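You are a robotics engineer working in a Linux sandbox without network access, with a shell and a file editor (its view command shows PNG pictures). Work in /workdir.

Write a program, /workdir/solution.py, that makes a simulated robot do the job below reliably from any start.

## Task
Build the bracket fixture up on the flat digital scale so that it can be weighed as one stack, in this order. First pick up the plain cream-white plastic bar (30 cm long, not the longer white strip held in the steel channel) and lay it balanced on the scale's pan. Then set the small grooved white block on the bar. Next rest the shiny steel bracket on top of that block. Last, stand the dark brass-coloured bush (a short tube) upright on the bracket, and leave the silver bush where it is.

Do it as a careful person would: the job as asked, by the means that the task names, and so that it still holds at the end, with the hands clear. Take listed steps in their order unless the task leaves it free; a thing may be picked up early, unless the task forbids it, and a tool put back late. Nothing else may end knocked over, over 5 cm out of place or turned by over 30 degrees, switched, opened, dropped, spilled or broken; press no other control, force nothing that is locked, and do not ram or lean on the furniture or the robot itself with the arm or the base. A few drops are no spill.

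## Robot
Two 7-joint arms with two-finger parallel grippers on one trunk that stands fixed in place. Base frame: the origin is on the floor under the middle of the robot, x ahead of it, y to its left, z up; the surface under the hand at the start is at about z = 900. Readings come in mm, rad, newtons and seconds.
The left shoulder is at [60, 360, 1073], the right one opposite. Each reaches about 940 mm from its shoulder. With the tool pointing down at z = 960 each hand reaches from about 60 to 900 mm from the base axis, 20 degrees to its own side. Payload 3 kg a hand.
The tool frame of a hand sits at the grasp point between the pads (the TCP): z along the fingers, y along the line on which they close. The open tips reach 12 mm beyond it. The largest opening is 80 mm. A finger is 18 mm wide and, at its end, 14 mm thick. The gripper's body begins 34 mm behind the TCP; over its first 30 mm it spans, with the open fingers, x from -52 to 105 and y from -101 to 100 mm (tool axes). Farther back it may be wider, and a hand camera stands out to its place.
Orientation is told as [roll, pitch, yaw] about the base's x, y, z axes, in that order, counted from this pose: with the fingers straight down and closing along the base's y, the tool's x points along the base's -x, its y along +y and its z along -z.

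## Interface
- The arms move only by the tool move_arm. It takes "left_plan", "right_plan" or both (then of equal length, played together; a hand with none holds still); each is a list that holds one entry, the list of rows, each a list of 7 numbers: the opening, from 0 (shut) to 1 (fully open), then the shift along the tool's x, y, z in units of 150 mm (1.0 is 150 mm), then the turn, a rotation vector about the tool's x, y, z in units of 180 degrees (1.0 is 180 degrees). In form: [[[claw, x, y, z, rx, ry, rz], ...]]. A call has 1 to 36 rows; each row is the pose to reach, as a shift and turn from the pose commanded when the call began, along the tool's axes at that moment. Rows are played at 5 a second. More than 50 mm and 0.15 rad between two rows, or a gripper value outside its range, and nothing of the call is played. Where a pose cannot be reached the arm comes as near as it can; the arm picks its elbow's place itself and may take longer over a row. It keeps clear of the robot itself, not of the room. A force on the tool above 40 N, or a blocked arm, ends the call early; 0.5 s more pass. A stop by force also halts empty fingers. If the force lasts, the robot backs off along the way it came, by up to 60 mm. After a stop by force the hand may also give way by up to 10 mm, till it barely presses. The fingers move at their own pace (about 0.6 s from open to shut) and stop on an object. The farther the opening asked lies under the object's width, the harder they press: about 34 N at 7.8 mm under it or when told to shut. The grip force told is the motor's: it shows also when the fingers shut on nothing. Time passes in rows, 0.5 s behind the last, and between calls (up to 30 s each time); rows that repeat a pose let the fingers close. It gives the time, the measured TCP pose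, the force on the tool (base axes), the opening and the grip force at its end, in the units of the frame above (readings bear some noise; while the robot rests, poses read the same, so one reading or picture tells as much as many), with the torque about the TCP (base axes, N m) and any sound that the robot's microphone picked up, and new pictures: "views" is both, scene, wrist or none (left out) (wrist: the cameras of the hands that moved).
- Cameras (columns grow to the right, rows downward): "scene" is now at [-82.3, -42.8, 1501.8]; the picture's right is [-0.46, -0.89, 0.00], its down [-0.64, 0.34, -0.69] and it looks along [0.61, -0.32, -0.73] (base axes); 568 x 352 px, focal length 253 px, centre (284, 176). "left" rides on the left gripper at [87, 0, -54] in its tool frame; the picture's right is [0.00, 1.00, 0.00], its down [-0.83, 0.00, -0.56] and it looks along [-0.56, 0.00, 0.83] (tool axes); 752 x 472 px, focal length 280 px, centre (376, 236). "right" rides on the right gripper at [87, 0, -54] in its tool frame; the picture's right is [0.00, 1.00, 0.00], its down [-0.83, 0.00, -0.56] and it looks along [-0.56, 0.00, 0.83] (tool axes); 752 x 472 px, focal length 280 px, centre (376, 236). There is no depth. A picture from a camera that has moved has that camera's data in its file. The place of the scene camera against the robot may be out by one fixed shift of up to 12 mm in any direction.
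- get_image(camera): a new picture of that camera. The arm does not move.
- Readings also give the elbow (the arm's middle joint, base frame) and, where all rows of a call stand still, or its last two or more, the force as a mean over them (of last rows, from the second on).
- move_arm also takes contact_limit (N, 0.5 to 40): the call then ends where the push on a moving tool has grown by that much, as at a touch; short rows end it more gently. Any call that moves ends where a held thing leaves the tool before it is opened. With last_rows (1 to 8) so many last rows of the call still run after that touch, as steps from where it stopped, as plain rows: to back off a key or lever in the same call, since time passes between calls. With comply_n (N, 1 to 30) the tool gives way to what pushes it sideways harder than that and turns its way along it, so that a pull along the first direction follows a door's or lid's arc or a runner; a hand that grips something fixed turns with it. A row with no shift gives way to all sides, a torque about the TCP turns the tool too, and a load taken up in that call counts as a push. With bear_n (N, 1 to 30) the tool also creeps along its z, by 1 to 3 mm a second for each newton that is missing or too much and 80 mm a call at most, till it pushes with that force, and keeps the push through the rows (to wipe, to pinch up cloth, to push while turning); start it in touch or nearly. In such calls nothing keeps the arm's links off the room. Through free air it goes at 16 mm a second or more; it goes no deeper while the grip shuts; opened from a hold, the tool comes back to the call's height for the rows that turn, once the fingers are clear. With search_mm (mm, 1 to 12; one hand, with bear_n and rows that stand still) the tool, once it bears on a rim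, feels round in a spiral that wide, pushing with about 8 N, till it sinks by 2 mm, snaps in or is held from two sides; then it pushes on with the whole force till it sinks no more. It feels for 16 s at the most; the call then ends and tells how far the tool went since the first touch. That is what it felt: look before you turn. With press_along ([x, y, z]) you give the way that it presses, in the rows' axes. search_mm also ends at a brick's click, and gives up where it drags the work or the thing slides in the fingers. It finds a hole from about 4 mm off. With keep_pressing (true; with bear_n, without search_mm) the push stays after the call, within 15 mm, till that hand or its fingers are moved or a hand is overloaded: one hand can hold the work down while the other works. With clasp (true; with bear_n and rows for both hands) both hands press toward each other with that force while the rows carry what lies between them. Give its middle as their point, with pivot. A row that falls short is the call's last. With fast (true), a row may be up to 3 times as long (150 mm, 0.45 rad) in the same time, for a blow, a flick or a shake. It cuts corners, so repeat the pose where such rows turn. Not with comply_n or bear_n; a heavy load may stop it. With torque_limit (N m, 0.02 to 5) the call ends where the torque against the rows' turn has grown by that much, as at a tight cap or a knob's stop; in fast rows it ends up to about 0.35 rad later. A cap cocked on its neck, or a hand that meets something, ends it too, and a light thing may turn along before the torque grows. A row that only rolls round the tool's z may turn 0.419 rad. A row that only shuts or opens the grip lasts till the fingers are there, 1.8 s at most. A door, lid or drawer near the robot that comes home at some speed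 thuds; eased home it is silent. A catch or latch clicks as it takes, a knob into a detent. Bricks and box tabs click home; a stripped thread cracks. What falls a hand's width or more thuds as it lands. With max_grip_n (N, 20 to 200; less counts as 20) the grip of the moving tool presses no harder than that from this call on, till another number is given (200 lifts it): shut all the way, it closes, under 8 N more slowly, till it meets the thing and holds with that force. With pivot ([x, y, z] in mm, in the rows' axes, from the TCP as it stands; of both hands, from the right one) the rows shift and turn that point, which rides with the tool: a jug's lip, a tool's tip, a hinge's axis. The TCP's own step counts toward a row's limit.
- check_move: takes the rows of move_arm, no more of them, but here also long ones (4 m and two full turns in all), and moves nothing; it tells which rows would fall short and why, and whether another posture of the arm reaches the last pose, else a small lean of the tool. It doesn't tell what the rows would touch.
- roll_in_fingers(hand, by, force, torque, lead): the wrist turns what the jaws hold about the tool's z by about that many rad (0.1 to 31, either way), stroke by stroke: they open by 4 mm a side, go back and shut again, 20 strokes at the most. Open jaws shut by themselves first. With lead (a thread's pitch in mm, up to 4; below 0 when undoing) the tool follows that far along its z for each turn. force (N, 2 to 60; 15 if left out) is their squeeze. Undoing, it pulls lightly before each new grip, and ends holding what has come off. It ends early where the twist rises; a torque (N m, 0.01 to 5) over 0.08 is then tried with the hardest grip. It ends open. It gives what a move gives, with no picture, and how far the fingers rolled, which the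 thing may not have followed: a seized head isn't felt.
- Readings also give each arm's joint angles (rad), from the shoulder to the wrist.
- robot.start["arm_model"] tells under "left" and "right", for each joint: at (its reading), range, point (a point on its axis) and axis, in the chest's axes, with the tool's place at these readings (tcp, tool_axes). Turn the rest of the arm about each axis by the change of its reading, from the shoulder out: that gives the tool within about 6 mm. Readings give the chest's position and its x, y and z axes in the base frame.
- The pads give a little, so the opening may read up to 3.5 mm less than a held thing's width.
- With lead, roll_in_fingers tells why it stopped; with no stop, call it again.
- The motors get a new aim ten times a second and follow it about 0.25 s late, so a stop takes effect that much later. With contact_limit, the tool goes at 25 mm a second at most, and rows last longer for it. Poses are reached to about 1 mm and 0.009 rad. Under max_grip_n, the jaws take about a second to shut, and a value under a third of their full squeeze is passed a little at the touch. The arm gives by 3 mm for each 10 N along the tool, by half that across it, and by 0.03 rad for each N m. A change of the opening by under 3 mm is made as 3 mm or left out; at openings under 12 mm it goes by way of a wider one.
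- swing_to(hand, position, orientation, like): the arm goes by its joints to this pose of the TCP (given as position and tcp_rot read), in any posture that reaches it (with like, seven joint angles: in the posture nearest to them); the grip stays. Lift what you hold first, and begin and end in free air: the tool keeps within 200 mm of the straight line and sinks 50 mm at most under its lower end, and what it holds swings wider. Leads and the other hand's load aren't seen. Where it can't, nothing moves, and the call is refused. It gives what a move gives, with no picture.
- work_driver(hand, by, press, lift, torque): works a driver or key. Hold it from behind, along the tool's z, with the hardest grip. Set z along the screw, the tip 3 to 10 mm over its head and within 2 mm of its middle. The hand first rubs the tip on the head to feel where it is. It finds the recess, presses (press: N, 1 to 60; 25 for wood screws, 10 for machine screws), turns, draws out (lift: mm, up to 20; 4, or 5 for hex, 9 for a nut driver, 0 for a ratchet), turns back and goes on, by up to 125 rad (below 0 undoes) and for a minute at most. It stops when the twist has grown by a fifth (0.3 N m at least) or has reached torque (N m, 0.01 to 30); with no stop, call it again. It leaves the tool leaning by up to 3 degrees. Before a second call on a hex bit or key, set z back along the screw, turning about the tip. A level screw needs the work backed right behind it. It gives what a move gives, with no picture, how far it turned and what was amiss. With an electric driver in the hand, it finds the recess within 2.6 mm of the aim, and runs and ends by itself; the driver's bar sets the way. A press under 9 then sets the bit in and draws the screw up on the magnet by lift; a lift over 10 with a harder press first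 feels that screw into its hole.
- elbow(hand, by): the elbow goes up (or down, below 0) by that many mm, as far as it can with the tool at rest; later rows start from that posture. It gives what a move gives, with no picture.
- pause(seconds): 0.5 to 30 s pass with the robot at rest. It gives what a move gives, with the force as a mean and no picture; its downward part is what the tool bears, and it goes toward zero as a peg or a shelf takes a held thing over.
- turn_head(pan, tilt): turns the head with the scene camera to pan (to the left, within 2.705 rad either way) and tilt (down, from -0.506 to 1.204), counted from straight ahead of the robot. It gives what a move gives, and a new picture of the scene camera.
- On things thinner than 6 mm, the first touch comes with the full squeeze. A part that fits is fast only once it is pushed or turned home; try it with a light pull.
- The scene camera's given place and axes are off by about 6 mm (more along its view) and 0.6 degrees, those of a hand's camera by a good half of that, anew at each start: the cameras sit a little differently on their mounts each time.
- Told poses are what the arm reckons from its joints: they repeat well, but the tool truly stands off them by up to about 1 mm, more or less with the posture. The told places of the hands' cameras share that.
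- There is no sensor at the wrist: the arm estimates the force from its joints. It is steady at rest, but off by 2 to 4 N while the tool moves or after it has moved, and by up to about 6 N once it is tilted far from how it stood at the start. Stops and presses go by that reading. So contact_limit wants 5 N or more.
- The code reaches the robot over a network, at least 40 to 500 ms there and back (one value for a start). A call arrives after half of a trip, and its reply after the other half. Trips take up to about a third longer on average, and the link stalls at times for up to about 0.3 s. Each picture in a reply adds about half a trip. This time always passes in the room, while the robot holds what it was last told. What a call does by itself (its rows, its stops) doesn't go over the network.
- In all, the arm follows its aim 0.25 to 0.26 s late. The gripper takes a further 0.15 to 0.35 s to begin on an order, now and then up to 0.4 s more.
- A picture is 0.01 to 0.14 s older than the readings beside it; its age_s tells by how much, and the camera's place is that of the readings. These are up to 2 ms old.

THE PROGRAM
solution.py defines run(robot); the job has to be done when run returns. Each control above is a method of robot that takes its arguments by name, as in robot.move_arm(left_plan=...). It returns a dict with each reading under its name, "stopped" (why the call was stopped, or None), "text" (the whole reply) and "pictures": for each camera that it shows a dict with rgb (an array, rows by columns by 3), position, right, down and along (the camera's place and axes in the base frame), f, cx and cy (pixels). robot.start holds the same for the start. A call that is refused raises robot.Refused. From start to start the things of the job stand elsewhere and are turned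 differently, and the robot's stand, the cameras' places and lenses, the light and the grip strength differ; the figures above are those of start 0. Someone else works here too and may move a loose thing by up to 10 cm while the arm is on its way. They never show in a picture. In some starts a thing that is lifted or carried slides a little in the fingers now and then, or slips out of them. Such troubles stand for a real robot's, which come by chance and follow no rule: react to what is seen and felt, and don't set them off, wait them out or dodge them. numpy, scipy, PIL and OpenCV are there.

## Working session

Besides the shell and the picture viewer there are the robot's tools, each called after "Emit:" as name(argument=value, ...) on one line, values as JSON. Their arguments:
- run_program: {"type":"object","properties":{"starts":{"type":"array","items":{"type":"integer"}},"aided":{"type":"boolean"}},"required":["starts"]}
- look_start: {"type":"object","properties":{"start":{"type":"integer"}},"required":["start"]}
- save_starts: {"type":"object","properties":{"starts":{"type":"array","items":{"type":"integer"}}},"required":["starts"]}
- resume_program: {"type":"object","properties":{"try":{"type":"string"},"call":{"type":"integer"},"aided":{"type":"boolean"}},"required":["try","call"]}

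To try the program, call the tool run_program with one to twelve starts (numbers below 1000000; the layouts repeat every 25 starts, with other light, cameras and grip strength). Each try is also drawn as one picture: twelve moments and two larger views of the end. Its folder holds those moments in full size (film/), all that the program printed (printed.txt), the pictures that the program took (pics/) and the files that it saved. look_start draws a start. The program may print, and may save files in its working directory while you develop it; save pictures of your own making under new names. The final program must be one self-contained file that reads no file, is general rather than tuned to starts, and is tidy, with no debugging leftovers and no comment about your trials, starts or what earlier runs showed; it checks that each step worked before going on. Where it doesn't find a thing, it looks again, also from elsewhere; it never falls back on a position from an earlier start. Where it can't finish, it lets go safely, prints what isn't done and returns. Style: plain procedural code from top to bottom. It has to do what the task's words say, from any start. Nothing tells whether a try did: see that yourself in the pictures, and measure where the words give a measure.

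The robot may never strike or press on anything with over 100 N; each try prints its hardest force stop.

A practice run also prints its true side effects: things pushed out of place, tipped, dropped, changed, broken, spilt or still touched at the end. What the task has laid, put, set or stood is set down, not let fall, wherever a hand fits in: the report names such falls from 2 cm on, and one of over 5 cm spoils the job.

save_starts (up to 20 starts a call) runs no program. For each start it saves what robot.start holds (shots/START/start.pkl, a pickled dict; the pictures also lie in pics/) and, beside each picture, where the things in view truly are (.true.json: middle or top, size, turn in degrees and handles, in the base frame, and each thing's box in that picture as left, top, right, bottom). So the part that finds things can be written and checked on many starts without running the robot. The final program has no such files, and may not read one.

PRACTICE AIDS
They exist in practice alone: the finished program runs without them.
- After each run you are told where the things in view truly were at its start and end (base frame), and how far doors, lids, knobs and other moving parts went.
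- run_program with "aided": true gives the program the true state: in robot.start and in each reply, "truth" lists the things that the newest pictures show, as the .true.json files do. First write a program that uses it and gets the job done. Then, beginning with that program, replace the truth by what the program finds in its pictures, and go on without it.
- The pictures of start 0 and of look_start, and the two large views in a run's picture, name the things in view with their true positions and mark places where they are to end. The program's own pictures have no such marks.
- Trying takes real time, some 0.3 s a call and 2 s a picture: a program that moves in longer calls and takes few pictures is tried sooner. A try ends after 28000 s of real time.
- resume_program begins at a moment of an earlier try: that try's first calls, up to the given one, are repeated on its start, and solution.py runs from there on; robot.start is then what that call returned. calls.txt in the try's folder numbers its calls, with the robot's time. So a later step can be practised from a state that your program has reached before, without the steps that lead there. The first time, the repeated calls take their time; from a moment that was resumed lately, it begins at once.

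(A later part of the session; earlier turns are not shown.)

Emit:
run_program(starts=[0,1,2,9,14,16], aided=true)

```text
start 0: the program ran to its end; ended at 450 s after 241 calls; force stops 1, the hardest at 40 N; side effects: none; picture: runs/010_start0/film.png
truly, at the start (base frame, mm): white bar middle [460.0, -250.0, 1036.0], turned -90.0 degrees; parts scale pan top [488.0, -76.0, 918.0], turned -90.0 degrees; white nest block middle [869.0, 41.0, 913.0], turned -163.0 degrees; steel bracket middle [726.0, -330.0, 917.0], turned -160.0 degrees; brass bush middle [862.0, -84.0, 917.0], turned -173.0 degrees; parts bin middle [470.0, -250.0, 962.0], turned -90.0 degrees; blue reset button middle [695.0, -505.0, 977.0], slid to -0.0 (shut 0.0, open 4.0); green push button middle [695.0, -553.0, 977.0], slid to -0.0 (shut 0.0, open 4.0); parts scale tare button middle [384.0, -131.0, 919.0], slid to -0.0 (shut 0.0, open 2.0); yellow weld button middle [695.0, -601.0, 977.0], slid to -0.0 (shut 0.0, open 4.0); parts scale middle [470.0, -76.0, 909.0], turned -90.0 degrees; steel bush middle [690.0, 14.0, 917.0], turned -90.0 degrees
truly, at the end (base frame, mm): white bar middle [482.0, -67.0, 929.0], turned -15.0 degrees; parts scale pan top [488.0, -76.0, 918.0], turned -90.0 degrees; white nest block middle [894.0, 43.0, 913.0], turned -163.0 degrees; steel bracket middle [726.0, -330.0, 917.0], turned -160.0 degrees; brass bush middle [862.0, -84.0, 917.0], turned -173.0 degrees; parts bin middle [470.0, -250.0, 962.0], turned -90.0 degrees; blue reset button middle [695.0, -505.0, 977.0], slid to -0.0 (shut 0.0, open 4.0); green push button middle [695.0, -553.0, 977.0], slid to -0.0 (shut 0.0, open 4.0); yellow weld button middle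 [695.0, -601.0, 977.0], slid to -0.0 (shut 0.0, open 4.0); white teach button middle [695.0, -649.0, 977.0], slid to -0.0 (shut 0.0, open 4.0)
truly, parts that move: blue reset button slides from 0 (shut) to 4 (open) mm: -0 at the start, -0 to -0 on the way, -0 at the end; green push button slides from 0 (shut) to 4 (open) mm: -0 at the start, -0 to -0 on the way, -0 at the end; parts scale tare button slides from 0 (shut) to 2 (open) mm: -0 at the start, -0 to -0 on the way, -0 at the end; yellow weld button slides from 0 (shut) to 4 (open) mm: -0 at the start, -0 to -0 on the way, -0 at the end; white teach button slides from 0 (shut) to 4 (open) mm: -0 at the start, -0 to -0 on the way, -0 at the end; red main switch turns from 0 (shut) to 90 (open) degrees: 90 at the start, 90 to 90 on the way, 90 at the end; red emergency stop button slides from 0 (shut) to 8 (open) mm: 0 at the start, 0 to 0 on the way, 0 at the end
Trying again: the hand met something on its way to the block
Trying again: the hand met something on its way to the block
Trying again: the hand met something on its way to the block
Trying again: the hand met something on its way to the block
Trying again: the hand met something on its way to the block
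Trying again: the hand met something on its way to the block
Trying again: the hand met something on its way to the block
Trying again: stopped in row 11 (left hand): the force on the tool passed its limit 
Trying again: the hand met something on its way to the block
Trying again: the hand met something on its way to the block
Not done: block, bracket, bush

start 1: the program ran to its end; ended at 229 s after 93 calls; force stops 0; side effects: none; picture: runs/010_start1/film.png
truly, at the start (base frame, mm): white bar middle [460.0, -300.0, 1036.0], turned -90.0 degrees; parts scale pan top [488.0, -49.0, 918.0], turned -90.0 degrees; white nest block middle [691.0, 423.0, 913.0], turned -131.0 degrees; steel bracket middle [673.0, -328.0, 917.0], turned 68.0 degrees; brass bush middle [638.0, 105.0, 917.0], turned -57.0 degrees; parts bin middle [470.0, -300.0, 962.0], turned -90.0 degrees; blue reset button middle [695.0, -555.0, 977.0], slid to -0.0 (shut 0.0, open 4.0); steel bush middle [690.0, 41.0, 917.0], turned -90.0 degrees; green push button middle [695.0, -603.0, 977.0], slid to -0.0 (shut 0.0, open 4.0); parts scale middle [470.0, -49.0, 909.0], turned -90.0 degrees; parts scale tare button middle [384.0, -104.0, 919.0], slid to -0.0 (shut 0.0, open 2.0); yellow weld button middle [695.0, -651.0, 977.0], slid to -0.0 (shut 0.0, open 4.0)
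truly, at the end (base frame, mm): white bar middle [479.0, -49.0, 929.0], turned -15.0 degrees; parts scale pan top [488.0, -49.0, 918.0], turned -90.0 degrees; white nest block middle [475.0, -50.0, 953.0], turned 164.0 degrees; steel bracket middle [476.0, -47.0, 983.0], turned 103.0 degrees; brass bush middle [472.0, -35.0, 986.0], turned -43.0 degrees; parts bin middle [470.0, -300.0, 962.0], turned -90.0 degrees; blue reset button middle [695.0, -555.0, 977.0], slid to -0.0 (shut 0.0, open 4.0); green push button middle [695.0, -603.0, 977.0], slid to -0.0 (shut 0.0, open 4.0); yellow weld button middle [695.0, -651.0, 977.0], slid to -0.0 (shut 0.0, open 4.0)
truly, parts that move: blue reset button slides from 0 (shut) to 4 (open) mm: -0 at the start, -0 to -0 on the way, -0 at the end; green push button slides from 0 (shut) to 4 (open) mm: -0 at the start, -0 to -0 on the way, -0 at the end; parts scale tare button slides from 0 (shut) to 2 (open) mm: -0 at the start, -0 to -0 on the way, -0 at the end; yellow weld button slides from 0 (shut) to 4 (open) mm: -0 at the start, -0 to -0 on the way, -0 at the end; white teach button slides from 0 (shut) to 4 (open) mm: -0 at the start, -0 to -0 on the way, -0 at the end; red main switch turns from 0 (shut) to 90 (open) degrees: 90 at the start, 90 to 90 on the way, 90 at the end; red emergency stop button slides from 0 (shut) to 8 (open) mm: 0 at the start, 0 to 0 on the way, 0 at the end; press ram slides from 0 (shut) to 62 (open) mm: -0 at the start, -0 to -0 on the way, -0 at the end
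The stack stands on the scale.

start 2: the program ran to its end; ended at 332 s after 141 calls; force stops 0; side effects: none; picture: runs/010_start2/film.png
truly, at the start (base frame, mm): white bar middle [410.0, -300.0, 1036.0], turned -90.0 degrees; parts scale pan top [438.0, 144.0, 918.0], turned -90.0 degrees; white nest block middle [616.0, 393.0, 913.0], turned -112.0 degrees; steel bracket middle [591.0, -67.0, 917.0], turned -28.0 degrees; brass bush middle [435.0, -5.0, 917.0], turned 142.0 degrees; parts bin middle [420.0, -300.0, 962.0], turned -90.0 degrees; parts scale middle [420.0, 144.0, 909.0], turned -90.0 degrees; steel bush middle [640.0, 234.0, 917.0], turned -90.0 degrees; parts scale tare button middle [334.0, 89.0, 919.0], slid to -0.0 (shut 0.0, open 2.0); blue reset button middle [645.0, -555.0, 977.0], slid to -0.0 (shut 0.0, open 4.0)
truly, at the end (base frame, mm): white bar middle [438.0, 123.0, 937.0], turned -91.0 degrees; white nest block middle [435.0, 142.0, 960.0], turned -93.0 degrees; steel bracket middle [435.0, 141.0, 990.0], turned -2.0 degrees; brass bush middle [435.0, -5.0, 918.0], turned 142.0 degrees; parts bin middle [420.0, -300.0, 962.0], turned -90.0 degrees; blue reset button middle [645.0, -555.0, 977.0], slid to -0.0 (shut 0.0, open 4.0); green push button middle [645.0, -603.0, 977.0], slid to -0.0 (shut 0.0, open 4.0); white teach button middle [645.0, -699.0, 977.0], slid to -0.0 (shut 0.0, open 4.0); sponge middle [600.0, 720.0, 916.0]
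truly, parts that move: parts scale tare button slides from 0 (shut) to 2 (open) mm: -0 at the start, -0 to -0 on the way, -0 at the end; blue reset button slides from 0 (shut) to 4 (open) mm: -0 at the start, -0 to -0 on the way, -0 at the end; green push button slides from 0 (shut) to 4 (open) mm: -0 at the start, -0 to -0 on the way, -0 at the end; press ram slides from 0 (shut) to 62 (open) mm: -0 at the start, -0 to -0 on the way, -0 at the end; yellow weld button slides from 0 (shut) to 4 (open) mm: -0 at the start, -0 to -0 on the way, -0 at the end; white teach button slides from 0 (shut) to 4 (open) mm: -0 at the start, -0 to -0 on the way, -0 at the end; red main switch turns from 0 (shut) to 90 (open) degrees: 90 at the start, 90 to 90 on the way, 90 at the end; red emergency stop button slides from 0 (shut) to 8 (open) mm: 0 at the start, 0 to 0 on the way, 0 at the end
Trying again: stopped in row 5 (left hand): the held thing left the tool; the comman
Trying again: something is under the block
Trying again: the grip on the bracket missed
Trying again: the grip on the bracket missed
Trying again: something is under the bracket
Trying again: the bush has been moved
Trying again: the bush isn't where it was
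Not done: bush

start 9: the program ran to its end; ended at 218 s after 92 calls; force stops 0; side effects: none; picture: runs/010_start9/film.png
truly, at the start (base frame, mm): white bar middle [410.0, -350.0, 1036.0], turned -90.0 degrees; parts scale pan top [517.0, -20.0, 918.0], turned -90.0 degrees; white nest block middle [547.0, 333.0, 913.0], turned -9.0 degrees; steel bracket middle [906.0, -77.0, 917.0], turned -121.0 degrees; brass bush middle [661.0, -201.0, 917.0], turned 24.0 degrees; parts bin middle [420.0, -350.0, 962.0], turned -90.0 degrees; parts scale middle [499.0, -20.0, 909.0], turned -90.0 degrees; steel bush middle [719.0, 70.0, 917.0], turned -90.0 degrees; parts scale tare button middle [413.0, -75.0, 919.0], slid to -0.0 (shut 0.0, open 2.0); nut middle [858.0, -305.0, 918.0], turned -90.0 degrees; nut middle [858.0, -349.0, 918.0], turned -50.0 degrees
truly, at the end (base frame, mm): white bar middle [516.0, -11.0, 929.0], turned -67.0 degrees; parts scale pan top [517.0, -20.0, 918.0], turned -90.0 degrees; white nest block middle [517.0, -11.0, 953.0], turned -67.0 degrees; steel bracket middle [518.0, -9.0, 983.0], turned -66.0 degrees; brass bush middle [521.0, -24.0, 986.0], turned 44.0 degrees; parts bin middle [420.0, -350.0, 962.0], turned -90.0 degrees; blue reset button middle [645.0, -605.0, 977.0], slid to -0.0 (shut 0.0, open 4.0); green push button middle [645.0, -653.0, 977.0], slid to -0.0 (shut 0.0, open 4.0); sponge middle [600.0, 670.0, 916.0]
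truly, parts that move: parts scale tare button slides from 0 (shut) to 2 (open) mm: -0 at the start, -0 to -0 on the way, -0 at the end; blue reset button slides from 0 (shut) to 4 (open) mm: -0 at the start, -0 to -0 on the way, -0 at the end; green push button slides from 0 (shut) to 4 (open) mm: -0 at the start, -0 to -0 on the way, -0 at the end; yellow weld button slides from 0 (shut) to 4 (open) mm: -0 at the start, -0 to -0 on the way, -0 at the end; white teach button slides from 0 (shut) to 4 (open) mm: -0 at the start, -0 to -0 on the way, -0 at the end; red emergency stop button slides from 0 (shut) to 8 (open) mm: 0 at the start, 0 to 0 on the way, 0 at the end; press ram slides from 0 (shut) to 62 (open) mm: -0 at the start, -0 to -0 on the way, -0 at the end
The stack stands on the scale.

start 14: the program ran to its end; ended at 209 s after 93 calls; force stops 0; side effects: none; picture: runs/010_start14/film.png
truly, at the start (base frame, mm): white bar middle [310.0, -50.0, 1036.0], turned -90.0 degrees; parts scale pan top [428.0, 280.0, 918.0], turned -90.0 degrees; white nest block middle [567.0, 442.0, 913.0], turned -3.0 degrees; steel bracket middle [863.0, 175.0, 917.0], turned 76.0 degrees; brass bush middle [520.0, 133.0, 917.0], turned -103.0 degrees; parts scale middle [410.0, 280.0, 909.0], turned -90.0 degrees; nut middle [758.0, -49.0, 918.0], turned -50.0 degrees; nut middle [758.0, -5.0, 918.0], turned -90.0 degrees; blue reset button middle [545.0, -305.0, 977.0], slid to -0.0 (shut 0.0, open 4.0); press ram middle [820.0, -320.0, 1120.0], slid to -0.0 (shut 0.0, open 62.0); nut middle [782.0, -27.0, 918.0], turned -70.0 degrees; steel parts dish middle [773.0, -25.0, 921.0], turned -90.0 degrees; parts scale tare button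 middle [324.0, 225.0, 919.0], slid to -0.0 (shut 0.0, open 2.0); steel bush middle [630.0, 370.0, 917.0], turned -90.0 degrees; green push button middle [545.0, -353.0, 977.0], slid to -0.0 (shut 0.0, open 4.0); parts bin middle [320.0, -50.0, 962.0], turned -90.0 degrees
truly, at the end (base frame, mm): white bar middle [421.0, 278.0, 929.0], turned -83.0 degrees; white nest block middle [423.0, 274.0, 953.0], turned -83.0 degrees; steel bracket middle [421.0, 274.0, 983.0], turned 96.0 degrees; brass bush middle [420.0, 288.0, 986.0], turned -98.0 degrees; red main switch middle [540.0, -525.0, 981.0], turned to 90.0 degrees (shut 0.0, open 90.0); red air valve middle [534.0, -704.0, 1051.0], turned to 90.0 degrees (shut 0.0, open 90.0); white teach button middle [545.0, -449.0, 977.0], slid to -0.0 (shut 0.0, open 4.0); black second-hand button middle [465.0, -675.0, 957.0], slid to -0.0 (shut 0.0, open 4.0); yellow weld button middle [545.0, -401.0, 977.0], slid to -0.0 (shut 0.0, open 4.0); green push button middle [545.0, -353.0, 977.0], slid to -0.0 (shut 0.0, open 4.0); black pressure knob middle [534.0, -776.0, 1055.0], turned to 180.0 degrees (shut 0.0, open 240.0); red emergency stop button middle [628.0, -525.0, 998.0], slid to 0.0 (shut 0.0, open 8.0); blue reset button middle [545.0, -305.0, 977.0], slid to -0.0 (shut 0.0, open 4.0); parts scale middle [410.0, 280.0, 909.0], turned -90.0 degrees; parts scale tare button middle [324.0, 225.0, 919.0], slid to -0.0 (shut 0.0, open 2.0); steel bush middle [630.0, 370.0, 917.0], turned -90.0 degrees
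truly, parts that move: blue reset button slides from 0 (shut) to 4 (open) mm: -0 at the start, -0 to -0 on the way, -0 at the end; press ram slides from 0 (shut) to 62 (open) mm: -0 at the start, -0 to -0 on the way, -0 at the end; parts scale tare button slides from 0 (shut) to 2 (open) mm: -0 at the start, -0 to -0 on the way, -0 at the end; green push button slides from 0 (shut) to 4 (open) mm: -0 at the start, -0 to -0 on the way, -0 at the end; yellow weld button slides from 0 (shut) to 4 (open) mm: -0 at the start, -0 to -0 on the way, -0 at the end; white teach button slides from 0 (shut) to 4 (open) mm: -0 at the start, -0 to -0 on the way, -0 at the end; press lever turns from 0 (shut) to 115 (open) degrees: -0 at the start, -0 to -0 on the way, -0 at the end; red emergency stop button slides from 0 (shut) to 8 (open) mm: 0 at the start, 0 to 0 on the way, 0 at the end
The stack stands on the scale.

start 16: the program ran to its end; ended at 401 s after 171 calls; force stops 0; side effects: none; picture: runs/010_start16/film.png
truly, at the start (base frame, mm): white bar middle [460.0, -300.0, 1036.0], turned -90.0 degrees; parts scale pan top [488.0, -33.0, 918.0], turned -90.0 degrees; white nest block middle [660.0, 216.0, 913.0], turned 17.0 degrees; steel bracket middle [835.0, -77.0, 917.0], turned 144.0 degrees; brass bush middle [615.0, -27.0, 917.0], turned 148.0 degrees; parts bin middle [470.0, -300.0, 962.0], turned -90.0 degrees; blue reset button middle [695.0, -555.0, 977.0], slid to -0.0 (shut 0.0, open 4.0); steel bush middle [690.0, 57.0, 917.0], turned -90.0 degrees; green push button middle [695.0, -603.0, 977.0], slid to -0.0 (shut 0.0, open 4.0); parts scale middle [470.0, -33.0, 909.0], turned -90.0 degrees; yellow weld button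 middle [695.0, -651.0, 977.0], slid to -0.0 (shut 0.0, open 4.0)
truly, at the end (base frame, mm): white bar middle [492.0, -27.0, 938.0], turned -8.0 degrees; parts scale pan top [488.0, -33.0, 918.0], turned -90.0 degrees; white nest block middle [495.0, -31.0, 963.0], turned -9.0 degrees; steel bracket middle [495.0, -34.0, 993.0], turned 168.0 degrees; parts bin middle [470.0, -300.0, 962.0], turned -90.0 degrees; blue reset button middle [695.0, -555.0, 977.0], slid to -0.0 (shut 0.0, open 4.0); green push button middle [695.0, -603.0, 977.0], slid to -0.0 (shut 0.0, open 4.0); yellow weld button middle [695.0, -651.0, 977.0], slid to -0.0 (shut 0.0, open 4.0)
truly, parts that move: blue reset button slides from 0 (shut) to 4 (open) mm: -0 at the start, -0 to -0 on the way, -0 at the end; green push button slides from 0 (shut) to 4 (open) mm: -0 at the start, -0 to -0 on the way, -0 at the end; yellow weld button slides from 0 (shut) to 4 (open) mm: -0 at the start, -0 to -0 on the way, -0 at the end; parts scale tare button slides from 0 (shut) to 2 (open) mm: -0 at the start, -0 to -0 on the way, -0 at the end; white teach button slides from 0 (shut) to 4 (open) mm: -0 at the start, -0 to -0 on the way, -0 at the end; red main switch turns from 0 (shut) to 90 (open) degrees: 90 at the start, 90 to 90 on the way, 90 at the end; red emergency stop button slides from 0 (shut) to 8 (open) mm: 0 at the start, 0 to 0 on the way, 0 at the end
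Trying again: something is under the block
Trying again: something is under the bracket
Trying again: the bush isn't where it was
Trying again: the bush isn't to be seen
Trying again: the bush isn't to be seen
Trying again: the bush isn't to be seen
Trying again: the bush isn't to be seen
Trying again: the bush isn't to be seen
Not done: bush
```

```bash
cd /workdir; cat > dev/lg.sh <<'E'
#!/bin/sh
# usage: lg.sh run [skip lines] [width]
tail -n +${2:-9} /workdir/runs/$1/log.txt | grep -v -E "parked|as much as was asked" | sed -E 's/ \| .*//; s/np.float64//g' | cut -c1-${3:-210}
E
chmod +x dev/lg.sh; dev/lg.sh 010_start2 7; echo; dev/lg.sh 010_start16 6 | head -24;  echo; dev/lg.sh 010_start0 | head -20; grep "as much" runs/010_start0/log.txt | head -4 | sed 's/the force.*(\[/([/'
```

```text
[13 12s] find silver bush True (639.3,231.3,900.0 y-0 t0) err [-0.7 -2.7  0.5] true y-90.0 t0 z[900.0, 935.0] :: (639.3,231.3,900.0 y-0 t0) 0.67/0.67
[13 12s] find bracket True (590.0,-70.2,900.0 y-29 t0) err [-1.  -3.2  0. ] true y-28.0 t0 z[900.0, 934.0] :: (590.0,-70.2,900.0 y-29 t0) 0.36/0.93
[15 45s] check: left hand would fall short: row 28, 29, 30, 31, 32, 33, 34, 35 (row 28: the arm would meet the other arm; short by 3.0 mm and 1.449 rad; another postu
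[16 45s] check: left hand would fall short: row 31, 32, 33, 34, 35 (row 31: the arm would meet the other arm; short by 0.0 mm and 1.466 rad; another posture of the ar
[17 45s] bar goal (438.0,125.1,918.0 y90 t0) {'left': (0.0), 'right': (0.0)} pan (438.0,141.1,918.0 y-0 t0)
[20 51s] find bar True (410.9,-301.1,1025.0 y-89 t0) err [ 0.9 -1.1  0. ] true y-90.0 t90 z[1025.0, 1047.0] :: (410.9,-301.1,1025.0 y-89 t0) 0.48/0.82
[26 68s] cradle  err [-0.  -0.9 -3. ] true y-91.0 t90 z[1082.0, 1106.0] [[-0.3, 2.6, -3.1], [0.5, -4.5, -2.8]]
[26 68s]   other fits (434.1,126.8,1078.3 y89 t2) 0.22/0.00
[26 68s] find scale True (418.2,142.7,900.0 y-1 t0) err [-1.8 -1.3  0. ] true y-90.0 t0 z[900.0, 918.0] :: (418.2,142.7,900.0 y-1 t0) 0.41/0.50
[28 74s] leave bar ([439.5, 278.9, 916.1], [-1.0, 1.6, -0.7]) ([437.5, -27.4, 918.1], [1.6, -2.3, -0.2])
[32 80s] find bar True (433.8,142.7,918.0 y-93 t0) err [-4.2 19.7 -8. ] true y-91.0 t90 z[915.0, 960.0] :: (433.8,142.7,918.0 y-93 t0) 0.30/0.70
[35 89s] transfer block left grip [ 0.  0. 15.] lean 0 w 60 tool (615.9,390.1,915.0 y-113 t0) goal (433.8,142.7,940.0 y87 t0) stretch 471.0 clear 93.0 100.0
[37 94s] find block True (615.4,394.2,900.0 y67 t0) err [-0.6  1.2  0. ] true y-112.0 t0 z[900.0, 926.0] :: (615.4,394.2,900.0 y67 t0) 0.56/0.77
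[40 101s] shut 59.9
[40 101s] picked block width 59.9
[41 103s] move: stopped in row 5 (left hand): the held thing left the tool; the commanded pose is now the measured one ([579.6, 345.3, 947.8], [0.0, 0.3, -0.1], 0.0)
[41 103s] PRINT Trying again: stopped in row 5 (left hand): the held thing left the tool; the commanded pose is now the measured one
[41 103s] release block (579.4,345.2,932.2 y71 t0) [0.0, 0.3, -0.1]
[54 126s] find block True (606.3,382.1,900.0 y67 t0) err [-0.7 -0.9  0. ] true y-113.0 t0 z[900.0, 926.0] :: (606.3,382.1,900.0 y67 t0) 0.49/0.91
[55 126s] transfer block left grip [ 0.  0. 15.] lean 0 w 60 tool (606.3,382.1,915.0 y-113 t0) goal (433.8,142.7,940.0 y87 t0) stretch 461.0 clear 86.0 100.0
[57 133s] find block True (606.0,384.7,900.0 y67 t0) err [-1.   1.7  0. ] true y-113.0 t0 z[900.0, 926.0] :: (606.0,384.7,900.0 y67 t0) 0.55/0.77
[60 139s] shut 59.9
[60 139s] picked block width 59.9
[62 143s] hold block w 59.9 change (0.1,0.3,-0.7 y-0 t1) nominal  err [-0.7  0.6 -0. ] true y-93.0 t0 z[962.0, 988.0] fit  err [-0.8  0.6 -0.7] :: (432.1,143.7,961.3 y87 t1) 0.29/-0.05
[65 148s] PRINT Trying again: something is under the block
[67 150s] release block (434.9,142.3,948.8 y87 t0) [0.4, 1.5, -0.8]
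[81 175s] find block True (436.8,142.3,940.0 y-91 t0) err [ 1.8  0.3 -7. ] true y-93.0 t4 z[943.0, 977.0] :: (436.8,142.3,940.0 y-91 t0) 0.34/0.35
[82 175s] transfer bracket right grip [-19.   4.  15.] lean 0 w 47 tool (575.2,-57.6,915.0 y151 t0) goal (436.8,142.3,966.0 y-1 t0) stretch 512.0 clear 61.0 100.0
[85 185s] find bracket True (592.6,-67.0,900.0 y-29 t0) err [ 1.6 -0.   0. ] true y-28.0 t0 z[900.0, 934.0] :: (592.6,-67.0,900.0 y-29 t0) 0.47/0.75
[88 196s] shut 62.4
[88 196s] PRINT Trying again: the grip on the bracket missed
[93 207s] transfer bracket right grip [-19.   4.  16.] lean 9 w 47 tool (577.8,-54.4,916.3 y-29 t9) goal (436.8,142.3,966.0 y-1 t0) stretch 534.0 clear 30.0 100.0
[95 213s] find bracket True (592.8,-64.3,900.0 y-29 t0) err [-0.2 -0.3  0. ] true y-29.0 t0 z[900.0, 934.0] :: (592.8,-64.3,900.0 y-29 t0) 0.43/0.76
[98 224s] shut 56.4
[98 224s] PRINT Trying again: the grip on the bracket missed
[103 234s] transfer bracket right grip [16.  0. 21.] lean 9 w 64 tool (607.1,-71.6,921.3 y151 t9) goal (436.8,142.3,966.0 y-1 t0) stretch 553.0 clear 69.0 100.0
[106 242s] find bracket True (594.4,-62.9,900.0 y-30 t0) err [1.4 1.1 0. ] true y-30.0 t0 z[900.0, 934.0] :: (594.4,-62.9,900.0 y-30 t0) 0.42/0.76
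[109 253s] shut 64.8
[109 253s] picked bracket width 64.8
[111 257s] hold bracket w 64.5 change (0.6,2.1,1.0 y-0 t1) nominal  err [ 1.3 -0.4 -0. ] true y-2.0 t0 z[987.0, 1022.0] fit  err [1.8 1.3 1. ] :: (437.9,144.7,988.0 y-2 t1) 0.27/0.52
[114 261s] PRINT Trying again: something is under the bracket
[116 263s] release bracket (437.0,142.3,975.9 y-1 t0) [-0.3, -0.7, -3.7]
[128 289s] find bracket True (436.0,140.2,966.0 y-3 t0) err [ 1.  -0.8 -7. ] true y-2.0 t4 z[970.0, 1010.0] :: (436.0,140.2,966.0 y-3 t0) 0.21/0.74
[129 289s] transfer bush right grip [ 0.  0. 26.] lean 9 w 30 tool (434.3,-7.2,926.3 y90 t9) goal (451.0,139.5,968.0 y-3 t0) stretch 455.0 clear -9.0 100.0
[132 306s] find bush True (428.5,102.4,968.0 y-3 t0) err [ -6.5 107.4  65. ] true y142.0 t0 z[900.0, 935.0] :: L(390.0,102.1,968.0 y-1 t0) 0.30/0.29
[132 306s] PRINT Trying again: the bush has been moved
[136 316s] transfer bush left grip [ 0.  0. 17.] lean 0 w 35 tool (428.5,102.4,985.0 y-90 t0) goal (620.0,0.0,900.0 y-0 t0) stretch 381.0 clear -6.0 43.0
[139 323s] find bush False ('true', [435.0, -5.0, 918.0]) :: L(405.4,176.2,918.0 y-2 t0) 0.31/-0.11
[139 323s] PRINT Trying again: the bush isn't where it was
[141 332s] PRINT Not done: bush
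[141 332s] end, real 542

[13 13s] find bush True (614.2,-26.4,900.0 y-0 t0) err [-0.8  0.6  0.5] true y148.0 t0 z[900.0, 935.0] :: (614.2,-26.4,900.0 y-0 t0) 0.38/0.73
[13 13s] find silver bush True (689.5,58.1,900.0 y-0 t0) err [-0.5  1.1  0.5] true y-90.0 t0 z[900.0, 935.0] :: (689.5,58.1,900.0 y-0 t0) 0.54/0.60
[13 13s] find bracket True (833.5,-75.1,900.0 y144 t0) err [-1.5  1.9  0. ] true y144.0 t0 z[900.0, 934.0] :: (833.5,-75.1,900.0 y144 t0) 0.35/0.91
[15 47s] bar goal (487.7,-25.7,918.0 y172 t0) {'left': (0.0), 'right': (3.141592653589793)} pan (487.7,-33.7,918.0 y-1 t0)
[18 53s] find bar True (459.8,-299.0,1025.0 y-90 t0) err [-0.2  1.   0. ] true y-90.0 t90 z[1025.0, 1047.0] :: (459.8,-299.0,1025.0 y-90 t0) 0.58/0.81
[25 72s] cradle  err [-2.3  1.3  4. ] true y-8.0 t90 z[1071.0, 1102.0] [[-10.6, 2.7, -2.3], [11.0, -4.5, -3.6]]
[25 72s]   other fits (488.8,-23.9,1064.1 y173 t1) 0.10/0.00
[25 72s] find scale True (472.3,-32.7,900.0 y0 t0) err [2.3 0.3 0. ] true y-90.0 t0 z[900.0, 918.0] :: (472.3,-32.7,900.0 y0 t0) 0.46/0.42
[27 79s] leave bar ([336.0, -5.2, 916.6], [-4.0, 0.5, -2.7]) ([642.1, -46.2, 917.9], [3.6, -2.5, -1.1])
[31 84s] find bar True (495.2,-30.6,918.0 y-9 t0) err [ 3.2 -3.6 -9. ] true y-8.0 t91 z[916.0, 960.0] :: (495.2,-30.6,918.0 y-9 t0) 0.30/0.70
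[34 93s] transfer block left grip [ 0.  0. 15.] lean 0 w 60 tool (657.7,215.9,915.0 y17 t0) goal (495.2,-30.6,940.0 y-9 t0) stretch 529.0 clear 43.0 90.0
[36 99s] find block True (660.1,216.2,900.0 y17 t0) err [0.1 0.2 0. ] true y17.0 t0 z[900.0, 926.0] :: (660.1,216.2,900.0 y17 t0) 0.51/0.77
[39 105s] shut 59.7
[39 105s] picked block width 59.7
[41 109s] hold block w 59.7 change (0.5,0.7,-0.1 y-0 t2) nominal  err [ 0.7 -0.2  0.3] true y-9.0 t0 z[961.0, 987.0] fit  err [1.1 0.8 0.2] :: (496.4,-30.6,961.2 y-9 t2) 0.33/0.26
[44 114s] PRINT Trying again: something is under the block
[46 116s] release block (495.6,-30.5,953.6 y-9 t0) [-0.6, 1.3, 0.8]
[59 143s] find block True (495.1,-32.5,940.0 y-10 t0) err [  1.1  -0.5 -10. ] true y-9.0 t4 z[946.0, 979.0] :: (495.1,-32.5,940.0 y-10 t0) 0.29/0.35
[60 143s] transfer bracket right grip [16.  0. 23.] lean 27 w 64 tool (820.2,-66.1,922.8 y144 t27) goal (495.1,-32.5,966.0 y170 t0) stretch 682.0 clear 60.0 94.0
[63 155s] find bracket True (835.9,-74.6,900.0 y144 t0) err [0.9 2.4 0. ] true y144.0 t0 z[900.0, 934.0] :: (835.9,-74.6,900.0 y144 t0) 0.38/0.74
[66 164s] shut 64.4
[66 164s] picked bracket width 64.4
[68 169s] hold bracket w 64.0 change (-1.0,-1.9,-0.1 y-2 t1) nominal  err [-0.6  0.7 -0.4] true y167.0 t0 z[987.0, 1022.0] fit  err [ 0.7  1.9 -0.5] :: (495.7,-32.7,987.5 y168 t1) 0.37/0.66
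[71 174s] PRINT Trying again: something is under the bracket

[15 50s] bar goal (482.4,-66.6,918.0 y165 t0) {'left': (0.0), 'right': (0.0)} pan (490.4,-74.6,918.0 y-1 t0)
[18 56s] find bar True (460.6,-250.8,1025.0 y-91 t0) err [ 0.6 -0.8  0. ] true y-90.0 t90 z[1025.0, 1047.0] :: (460.6,-250.8,1025.0 y-91 t0) 0.52/0.84
[25 76s] cradle  err [1.4 1.4 3. ] true y-15.0 t90 z[1075.0, 1101.0] [[-8.1, 4.9, -6.9], [10.4, -3.8, -2.5]]
[25 76s]   other fits (481.7,-72.7,1075.5 y164 t0) 0.14/0.00
[25 76s] find scale True (472.1,-78.5,900.0 y-1 t0) err [ 2.1 -2.5  0. ] true y-90.0 t0 z[900.0, 918.0] :: (472.1,-78.5,900.0 y-1 t0) 0.44/0.34
[27 84s] leave bar ([331.3, -25.6, 916.5], [-8.9, 3.8, -4.8]) ([632.1, -108.3, 917.9], [11.4, -3.6, -1.2])
[31 90s] find bar True (485.2,-69.0,918.0 y-16 t0) err [ 3.2 -2.   0. ] true y-15.0 t90 z[918.0, 940.0] :: (485.2,-69.0,918.0 y-16 t0) 0.47/0.84
[34 100s] check: left hand would fall short: row 28, 29, 30, 31, 32, 33 (row 28: joint 7 at its end (1 is at the shoulder); short by 3.0 mm and 0.524 rad; another post
[35 100s] check: left hand would fall short: row 26, 27, 28, 29, 30 (row 26: joint 7 at its end (1 is at the shoulder); short by 4.0 mm and 0.576 rad; another posture 
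[36 100s] check: left hand would fall short: row 26, 27, 28, 29, 30, 31 (row 26: the arm is stretched; short by 26.0 mm and 4.416 rad; another posture of the arm reach
[37 100s] check: right hand would fall short: row 20, 21, 22, 23, 24, 25, 26, 27, 28 (row 20: the arm is stretched; short by 26.0 mm and 4.206 rad; another posture of 
[38 100s] check: right hand would fall short: row 20, 21, 22, 23, 24, 25, 26, 27 (row 20: the arm is stretched; short by 26.0 mm and 4.206 rad; another posture of the 
[39 100s] transfer block left grip [22.  0. 18.] lean 45 w 60 tool (891.9,49.9,917.8 y-163 t45) goal (485.2,-69.0,940.0 y-136 t0) stretch 703.0 clear 12.0 21.0
[42 114s] find block True (869.5,39.8,900.0 y17 t0) err [ 0.5 -1.2  0. ] true y-163.0 t0 z[900.0, 926.0] :: (869.5,39.8,900.0 y17 t0) 0.60/0.76
[44 119s] PRINT Trying again: the hand met something on its way to the block
[49 132s] check: left hand would fall short: row 28, 29, 30, 31, 32, 33 (row 28: joint 7 at its end (1 is at the shoulder); short by 3.0 mm and 0.524 rad; another post
[50 132s] check: left hand would fall short: row 26, 27, 28, 29, 30 (row 26: joint 7 at its end (1 is at the shoulder); short by 4.0 mm and 0.576 rad; another posture 
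[51 132s] check: right hand would fall short: row 20, 21, 22, 23, 24, 25, 26, 27, 28 (row 20: the arm is stretched; short by 26.0 mm and 4.136 rad; another posture of 
[52 132s] check: right hand would fall short: row 20, 21, 22, 23, 24, 25, 26, 27 (row 20: the arm is stretched; short by 26.0 mm and 4.136 rad; another posture of the 
[53 132s] check: left hand would fall short: row 28, 29, 30, 31, 32, 33, 34, 35 (row 28: joint 7 at its end (1 is at the shoulder); short by 4.0 mm and 0.698 rad; anot
[44 119s] move: stopped in row 11 (left hand): ([883.7, 44.0, 925.3], [0.1, 3.0, -3.5], 80.0)
[67 155s] move: stopped in row 10 (left hand): ([885.6, 44.6, 926.3], [-0.6, 2.6, -4.6], 80.0)
[88 190s] move: stopped in row 12 (left hand): ([888.0, 43.7, 925.5], [0.3, 2.8, -3.4], 80.0)
[111 226s] move: stopped in row 10 (left hand): ([890.3, 43.4, 926.1], [-0.4, 2.7, -4.6], 80.0)
```

```bash
cd /workdir && for s in 1 9 14; do echo == $s; dev/lg.sh 010_start$s 9 200 | grep -v -E "^\[[0-9]+ [0-9]+s\] (picked|release|leave)" | sed -E 's/ :: \([^)]*\)//; s/ true y.* z\[/ z[/'; done; grep -h parked runs/010_start{0,9}/log.txt | cut -c1-200 | head -20
```

```text
== 1
[15 46s] bar goal (479.7,-49.5,918.0 y165 t0) {'left': (0.0), 'right': (0.0)} pan (487.7,-49.5,918.0 y-0 t0)
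[18 52s] find bar True (459.9,-301.4,1025.0 y-90 t0) err [-0.1 -1.4  0. ] z[1025.0, 1047.0] 0.54/0.84
[25 71s] cradle  err [0.7 0.5 5. ] z[1074.0, 1099.0] [[-9.6, 3.9, -3.9], [10.1, -4.5, -3.1]]
[25 71s]   other fits (481.3,-44.6,1075.8 y164 t1) 0.13/0.00
[25 71s] find scale True (470.3,-50.6,900.0 y-0 t0) err [ 0.3 -1.6  0. ] z[900.0, 918.0] 0.41/0.49
[31 83s] find bar True (477.9,-50.4,918.0 y-15 t0) err [-1.1 -1.4  0. ] z[918.0, 940.0] 0.49/0.82
[34 92s] transfer block left grip [ 0.  0. 15.] lean 0 w 60 tool (690.9,422.1,915.0 y48 t0) goal (477.9,-50.4,940.0 y-15 t0) stretch 548.0 clear 100.0 70.0
[36 98s] find block True (690.5,422.4,900.0 y48 t0) err [-0.5 -0.6  0. ] z[900.0, 926.0] 0.49/0.77
[39 105s] shut 59.8
[42 112s] hold block w 59.8 change (3.2,0.9,-0.3 y0 t0) nominal  err [-0.4 -0.6 -0.1] z[961.0, 987.0] fit  err [ 3.  -0.5 -0.4] 0.27/0.38
[49 123s] find block True (475.7,-49.3,940.0 y-16 t0) err [0.7 0.7 0. ] z[940.0, 966.0] 0.37/0.46
[51 129s] transfer bracket right grip [ 20. -31.  21.] lean 0 w 2 tool (709.8,-320.0,921.0 y69 t0) goal (475.7,-49.3,966.0 y104 t0) stretch 566.0 clear 20.0 94.0
[53 135s] find bracket True (672.5,-328.4,900.0 y69 t0) err [-0.5 -0.4  0. ] z[900.0, 934.0] 0.39/0.73
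[56 144s] shut 2.9
[59 151s] hold bracket w 2.9 change (3.1,1.5,1.1 y-7 t1) nominal  err [ 1.7 -3.8  0. ] z[989.0, 1024.0] fit  err [-0.3 -1.   1.1] 0.26/0.54
[66 163s] find bracket True (475.1,-48.9,966.0 y103 t0) err [-0.9 -1.9  0. ] z[966.0, 1000.0] 0.36/0.61
[69 180s] check: left hand would fall short: row 19, 20, 21, 22 (row 19: joint 7 at its end (1 is at the shoulder); short by 5.0 mm and 0.768 rad; another posture of t
[70 180s] transfer bush left grip [ 0.  0. 25.] lean 0 w 30 tool (637.3,105.2,925.0 y-0 t0) goal (471.7,-34.3,968.0 y13 t0) stretch 546.0 clear 28.0 86.0
[72 186s] find bush True (638.4,105.2,900.0 y-0 t0) err [0.4 0.2 0.5] z[900.0, 935.0] 0.58/0.64
[75 194s] shut 29.8
[77 198s] hold bush w 29.8 change (0.0,0.0,0.4 y-0 t0) nominal  err [0.6 0.5 0.3] z[990.0, 1025.0] fit  err [0.7 0.6 0.7] 0.38/0.39
[84 208s] find bush True (472.7,-34.4,968.0 y-0 t0) err [ 0.7  0.6 -0.5] z[969.0, 1004.0] 0.51/0.67
[93 229s] find bush True (471.5,-34.4,968.0 y-0 t0) err [-0.5  0.6 -0.5] z[969.0, 1004.0] 0.52/0.79
[93 229s] find bracket True (476.1,-46.5,966.0 y103 t0) err [0.1 0.5 0. ] z[966.0, 1000.0] 0.44/0.82
[93 229s] find bar True (478.0,-49.0,918.0 y-15 t0) err [-1.  0.  0.] z[918.0, 940.0] 0.67/0.78
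[93 229s] PRINT The stack stands on the scale.
[93 229s] end, real 453
== 9
[15 45s] bar goal (516.3,-11.0,918.0 y112 t0) {'left': (0.0), 'right': (3.141592653589793)} pan (516.3,-19.0,918.0 y-0 t0)
[18 50s] find bar True (410.0,-351.0,1025.0 y-90 t0) err [-0. -1.  0.] z[1025.0, 1047.0] 0.61/0.82
[24 68s] cradle  err [-0.7 -0.   3. ] z[1073.0, 1104.0] [[-1.2, 4.8, -3.4], [1.7, -4.8, -5.1]]
[24 68s]   other fits (522.1,-10.1,1074.5 y113 t5) 0.14/0.00
[24 68s] find scale True (499.6,-20.5,900.0 y0 t0) err [ 0.6 -0.5  0. ] z[900.0, 918.0] 0.49/0.54
[30 79s] find bar True (516.4,-11.6,918.0 y-67 t0) err [ 0.4 -0.6  0. ] z[918.0, 940.0] 0.64/0.80
[33 88s] transfer block left grip [ 0.  0. 15.] lean 0 w 60 tool (545.7,333.5,915.0 y-9 t0) goal (516.4,-11.6,940.0 y-67 t0) stretch 401.0 clear 92.0 100.0
[35 92s] find block True (546.7,332.5,900.0 y-9 t0) err [-0.3 -0.5  0. ] z[900.0, 926.0] 0.52/0.77
[38 98s] shut 59.8
[40 104s] hold block w 59.8 change (0.8,-0.3,-0.5 y-1 t2) nominal  err [-0.4 -0.1  0.2] z[960.0, 986.0] fit  err [-0.  -0.7 -0.3] 0.31/0.01
[47 114s] find block True (516.4,-12.1,940.0 y-66 t0) err [-0.6 -0.1  0. ] z[940.0, 966.0] 0.42/0.47
[49 120s] transfer bracket right grip [16.  0. 23.] lean 45 w 64 tool (893.0,-89.3,922.8 y-120 t45) goal (516.4,-12.1,966.0 y-66 t0) stretch 697.0 clear 11.0 88.0
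[52 129s] find bracket True (903.9,-77.4,900.0 y-120 t0) err [-2.1 -0.4  0. ] z[900.0, 934.0] 0.39/0.75
[55 138s] shut 63.6
[58 144s] hold bracket w 63.6 change (-1.7,-1.3,-1.2 y-3 t3) nominal  err [ 0.9 -3.  -0.2] z[988.0, 1023.0] fit  err [ 0.  -2.  -1.5] 0.35/0.53
[65 154s] find bracket True (517.5,-10.5,966.0 y-66 t0) err [-0.5 -1.5  0. ] z[966.0, 1000.0] 0.42/0.66
[68 171s] check: right hand would fall short: row 19, 20, 21, 22, 23, 24, 25, 26, 27, 28, 29, 30, 31, 32, 33, 34, 35 (row 19: joint 7 at its end (1 is at the shoulder)
[69 171s] transfer bush right grip [ 0.  0. 25.] lean 0 w 30 tool (658.3,-199.6,925.0 y-0 t0) goal (523.5,-24.3,968.0 y24 t0) stretch 535.0 clear 25.0 100.0
[71 176s] find bush True (661.6,-201.5,900.0 y-0 t0) err [ 0.6 -0.5  0.5] z[900.0, 935.0] 0.62/0.54
[74 183s] shut 29.6
[76 187s] hold bush w 29.6 change (0.9,-1.4,0.2 y4 t3) nominal  err [0.1 0.5 0.4] z[990.0, 1025.0] fit  err [2.  0.3 0.5] 0.37/0.40
[83 197s] find bush True (523.1,-22.8,968.0 y-0 t0) err [ 2.1  1.2 -0.5] z[969.0, 1004.0] 0.52/0.59
[92 218s] find bush True (521.0,-22.8,968.0 y-0 t0) err [ 0.   1.2 -0.5] z[969.0, 1004.0] 0.53/0.76
[92 218s] find bracket True (517.1,-8.2,966.0 y-66 t0) err [-0.9  0.8  0. ] z[966.0, 1000.0] 0.38/0.65
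[92 218s] find bar True (514.3,-10.3,918.0 y-67 t0) err [-1.7  0.7  0. ] z[918.0, 940.0] 0.67/0.80
[92 218s] PRINT The stack stands on the scale.
[92 218s] end, real 443
== 14
[15 44s] check: left hand would fall short: row 27, 28, 29, 30, 31, 32, 33, 34, 35 (row 27: the arm would meet the other arm; short by 3.0 mm and 0.035 rad; another p
[16 44s] check: left hand would fall short: row 29, 30 (row 29: the arm would meet the other arm; short by 4.0 mm and 0.035 rad; another posture of the arm reaches th
[17 44s] bar goal (423.1,278.5,918.0 y98 t0) {'left': (0.0), 'right': (0.0)} pan (431.1,278.5,918.0 y-0 t0)
[21 51s] find bar True (311.2,-50.6,1025.0 y-90 t0) err [ 1.2 -0.6  0. ] z[1025.0, 1047.0] 0.63/0.77
[27 68s] cradle  err [2.1 1.5 2. ] z[1076.0, 1102.0] [[-3.1, 8.9, -2.4], [1.1, -8.6, -4.0]]
[27 68s]   other fits (425.4,281.5,1078.0 y97 t1) 0.15/0.00
[27 68s] find scale True (410.8,278.1,900.0 y-0 t0) err [ 0.8 -1.9  0. ] z[900.0, 918.0] 0.54/0.83
[33 79s] find bar True (422.7,275.7,918.0 y-82 t0) err [ 1.7 -2.3  0. ] z[918.0, 940.0] 0.66/0.85
[36 88s] transfer block left grip [ 0.  0. 16.] lean 9 w 60 tool (569.1,440.9,916.3 y-2 t9) goal (422.7,275.7,940.0 y-82 t0) stretch 464.0 clear 26.0 100.0
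[38 92s] find block True (568.6,441.7,900.0 y-3 t0) err [ 1.6 -0.3  0. ] z[900.0, 926.0] 0.54/0.77
[41 99s] shut 60.0
[43 103s] hold block w 60.0 change (-1.5,-0.3,0.3 y-0 t1) nominal  err [ 1.2 -0.8 -0.3] z[961.0, 988.0] fit  err [ 0.9  0.8 -0. ] 0.28/-0.13
[50 114s] find block True (423.0,274.6,940.0 y-83 t0) err [1.  0.6 0. ] z[940.0, 966.0] 0.47/0.49
[52 119s] transfer bracket left grip [11. 32. 26.] lean 9 w 2 tool (838.2,192.6,926.3 y-104 t9) goal (423.0,274.6,966.0 y97 t0) stretch 710.0 clear 100.0 100.0
[55 126s] find bracket True (863.1,175.0,900.0 y76 t0) err [0.1 0.  0. ] z[900.0, 934.0] 0.31/0.73
[58 135s] shut 2.8
[61 141s] hold bracket w 2.8 change (-1.0,-0.2,1.5 y-3 t1) nominal  err [ 1.4  1.4 -1. ] z[988.0, 1023.0] fit  err [1.4 0.2 0.5] 0.34/0.58
[68 152s] find bracket True (423.3,273.8,966.0 y96 t0) err [ 2.3 -0.2  0. ] z[966.0, 1000.0] 0.39/0.70
[70 164s] transfer bush left grip [ 0.  0. 25.] lean 0 w 30 tool (521.8,131.8,925.0 y-0 t0) goal (421.7,288.7,968.0 y6 t0) stretch 431.0 clear 20.0 100.0
[72 169s] find bush True (522.6,132.1,900.0 y-0 t0) err [ 2.6 -0.9  0.5] z[900.0, 935.0] 0.61/0.61
[75 177s] shut 29.0
[77 181s] hold bush w 29.0 change (0.1,-0.4,0.8 y-1 t3) nominal  err [ 2.9  0.6 -0.3] z[989.0, 1024.0] fit  err [2.2 0.3 0.5] 0.39/0.51
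[84 191s] find bush True (422.1,287.7,968.0 y-0 t0) err [ 2.1 -0.3 -0.5] z[969.0, 1004.0] 0.51/0.68
[93 208s] find bush True (421.7,287.5,968.0 y-0 t0) err [ 1.7 -0.5 -0.5] z[969.0, 1004.0] 0.51/0.73
[93 208s] find bracket True (423.9,272.9,966.0 y97 t0) err [ 2.9 -1.1  0. ] z[966.0, 1000.0] 0.45/0.59
[93 208s] find bar True (422.1,276.1,918.0 y-83 t0) err [ 1.1 -1.9  0. ] z[918.0, 940.0] 0.70/0.87
[93 208s] PRINT The stack stands on the scale.
[93 208s] end, real 397
[14 50s] parked [([0.2, -0.9, -0.5, 2.4, -0.4, 1.6, -0.1], [-134.0, 433.0, 1326.0]), ([-0.2, -0.8, -0.3, 2.4, -0.2, 1.5, -0.3], [-118.0, -354.0, 1347.0])]
[33 100s] parked [([0.4, -1.0, -0.6, 2.4, -0.5, 1.6, -0.0], [-136.0, 480.0, 1305.0]), ([0.1, -0.9, -0.4, 2.4, -0.3, 1.6, -0.2], [-129.0, -401.0, 1336.0])]
[48 132s] parked [([0.4, -1.0, -0.6, 2.4, -0.5, 1.6, -0.0], [-135.0, 480.0, 1306.0]), ([0.1, -0.9, -0.4, 2.4, -0.3, 1.6, -0.2], [-129.0, -401.0, 1336.0])]
[71 168s] parked [([0.3, -1.0, -0.6, 2.4, -0.5, 1.6, -0.0], [-135.0, 476.0, 1308.0]), ([0.1, -0.9, -0.4, 2.4, -0.3, 1.6, -0.2], [-129.0, -401.0, 1336.0])]
[92 203s] parked [([0.3, -1.0, -0.5, 2.4, -0.4, 1.6, -0.0], [-136.0, 475.0, 1307.0]), ([0.1, -0.9, -0.4, 2.4, -0.3, 1.6, -0.2], [-129.0, -401.0, 1336.0])]
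[115 239s] parked [([0.3, -1.0, -0.5, 2.4, -0.5, 1.6, -0.0], [-137.0, 476.0, 1307.0]), ([0.0, -0.9, -0.4, 2.4, -0.3, 1.6, -0.2], [-129.0, -400.0, 1337.0])]
[128 270s] parked [([0.3, -1.0, -0.5, 2.4, -0.4, 1.6, -0.0], [-136.0, 474.0, 1308.0]), ([0.0, -0.9, -0.4, 2.4, -0.3, 1.6, -0.2], [-129.0, -400.0, 1337.0])]
[145 303s] parked [([0.3, -1.0, -0.5, 2.4, -0.4, 1.6, -0.0], [-136.0, 472.0, 1309.0]), ([0.0, -0.9, -0.4, 2.4, -0.3, 1.6, -0.2], [-129.0, -400.0, 1337.0])]
[166 338s] parked [([0.3, -1.0, -0.5, 2.4, -0.4, 1.6, -0.0], [-136.0, 471.0, 1310.0]), ([0.0, -0.9, -0.4, 2.4, -0.3, 1.6, -0.2], [-129.0, -400.0, 1337.0])]
[191 375s] parked [([0.3, -1.0, -0.5, 2.4, -0.4, 1.6, -0.0], [-135.0, 467.0, 1312.0]), ([0.0, -0.9, -0.4, 2.4, -0.3, 1.6, -0.2], [-129.0, -399.0, 1337.0])]
[216 412s] parked [([0.3, -1.0, -0.5, 2.4, -0.4, 1.6, -0.1], [-135.0, 462.0, 1315.0]), ([0.0, -0.9, -0.4, 2.4, -0.3, 1.6, -0.2], [-128.0, -399.0, 1337.0])]
[241 450s] parked [([0.2, -0.9, -0.5, 2.4, -0.4, 1.6, -0.1], [-132.0, 434.0, 1327.0]), ([0.0, -0.9, -0.4, 2.4, -0.3, 1.6, -0.2], [-128.0, -399.0, 1337.0])]
[14 45s] parked [([0.0, -0.9, -0.4, 2.4, -0.3, 1.6, -0.2], [-128.0, 398.0, 1337.0]), ([-0.1, -0.8, -0.3, 2.4, -0.2, 1.5, -0.3], [-120.0, -365.0, 1345.0])]
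[32 88s] parked [([-0.2, -0.8, -0.3, 2.4, -0.2, 1.5, -0.3], [-113.0, 352.0, 1350.0]), ([-0.1, -0.8, -0.3, 2.4, -0.2, 1.5, -0.3], [-117.0, -358.0, 1347.0])]
[48 120s] parked [([-0.2, -0.8, -0.2, 2.4, -0.2, 1.5, -0.4], [-113.0, 341.0, 1350.0]), ([-0.1, -0.8, -0.3, 2.4, -0.2, 1.5, -0.3], [-117.0, -358.0, 1347.0])]
[67 171s] parked [([-0.2, -0.8, -0.2, 2.4, -0.2, 1.5, -0.4], [-113.0, 341.0, 1350.0]), ([-0.1, -0.8, -0.3, 2.4, -0.2, 1.5, -0.3], [-119.0, -361.0, 1346.0])]
[84 205s] parked [([-0.2, -0.8, -0.2, 2.4, -0.2, 1.5, -0.4], [-113.0, 341.0, 1349.0]), ([-0.1, -0.8, -0.3, 2.4, -0.2, 1.5, -0.3], [-122.0, -377.0, 1344.0])]
[92 218s] parked [([-0.2, -0.8, -0.2, 2.4, -0.2, 1.5, -0.4], [-113.0, 341.0, 1350.0]), ([0.0, -0.8, -0.4, 2.4, -0.3, 1.5, -0.2], [-125.0, -390.0, 1340.0])]
```

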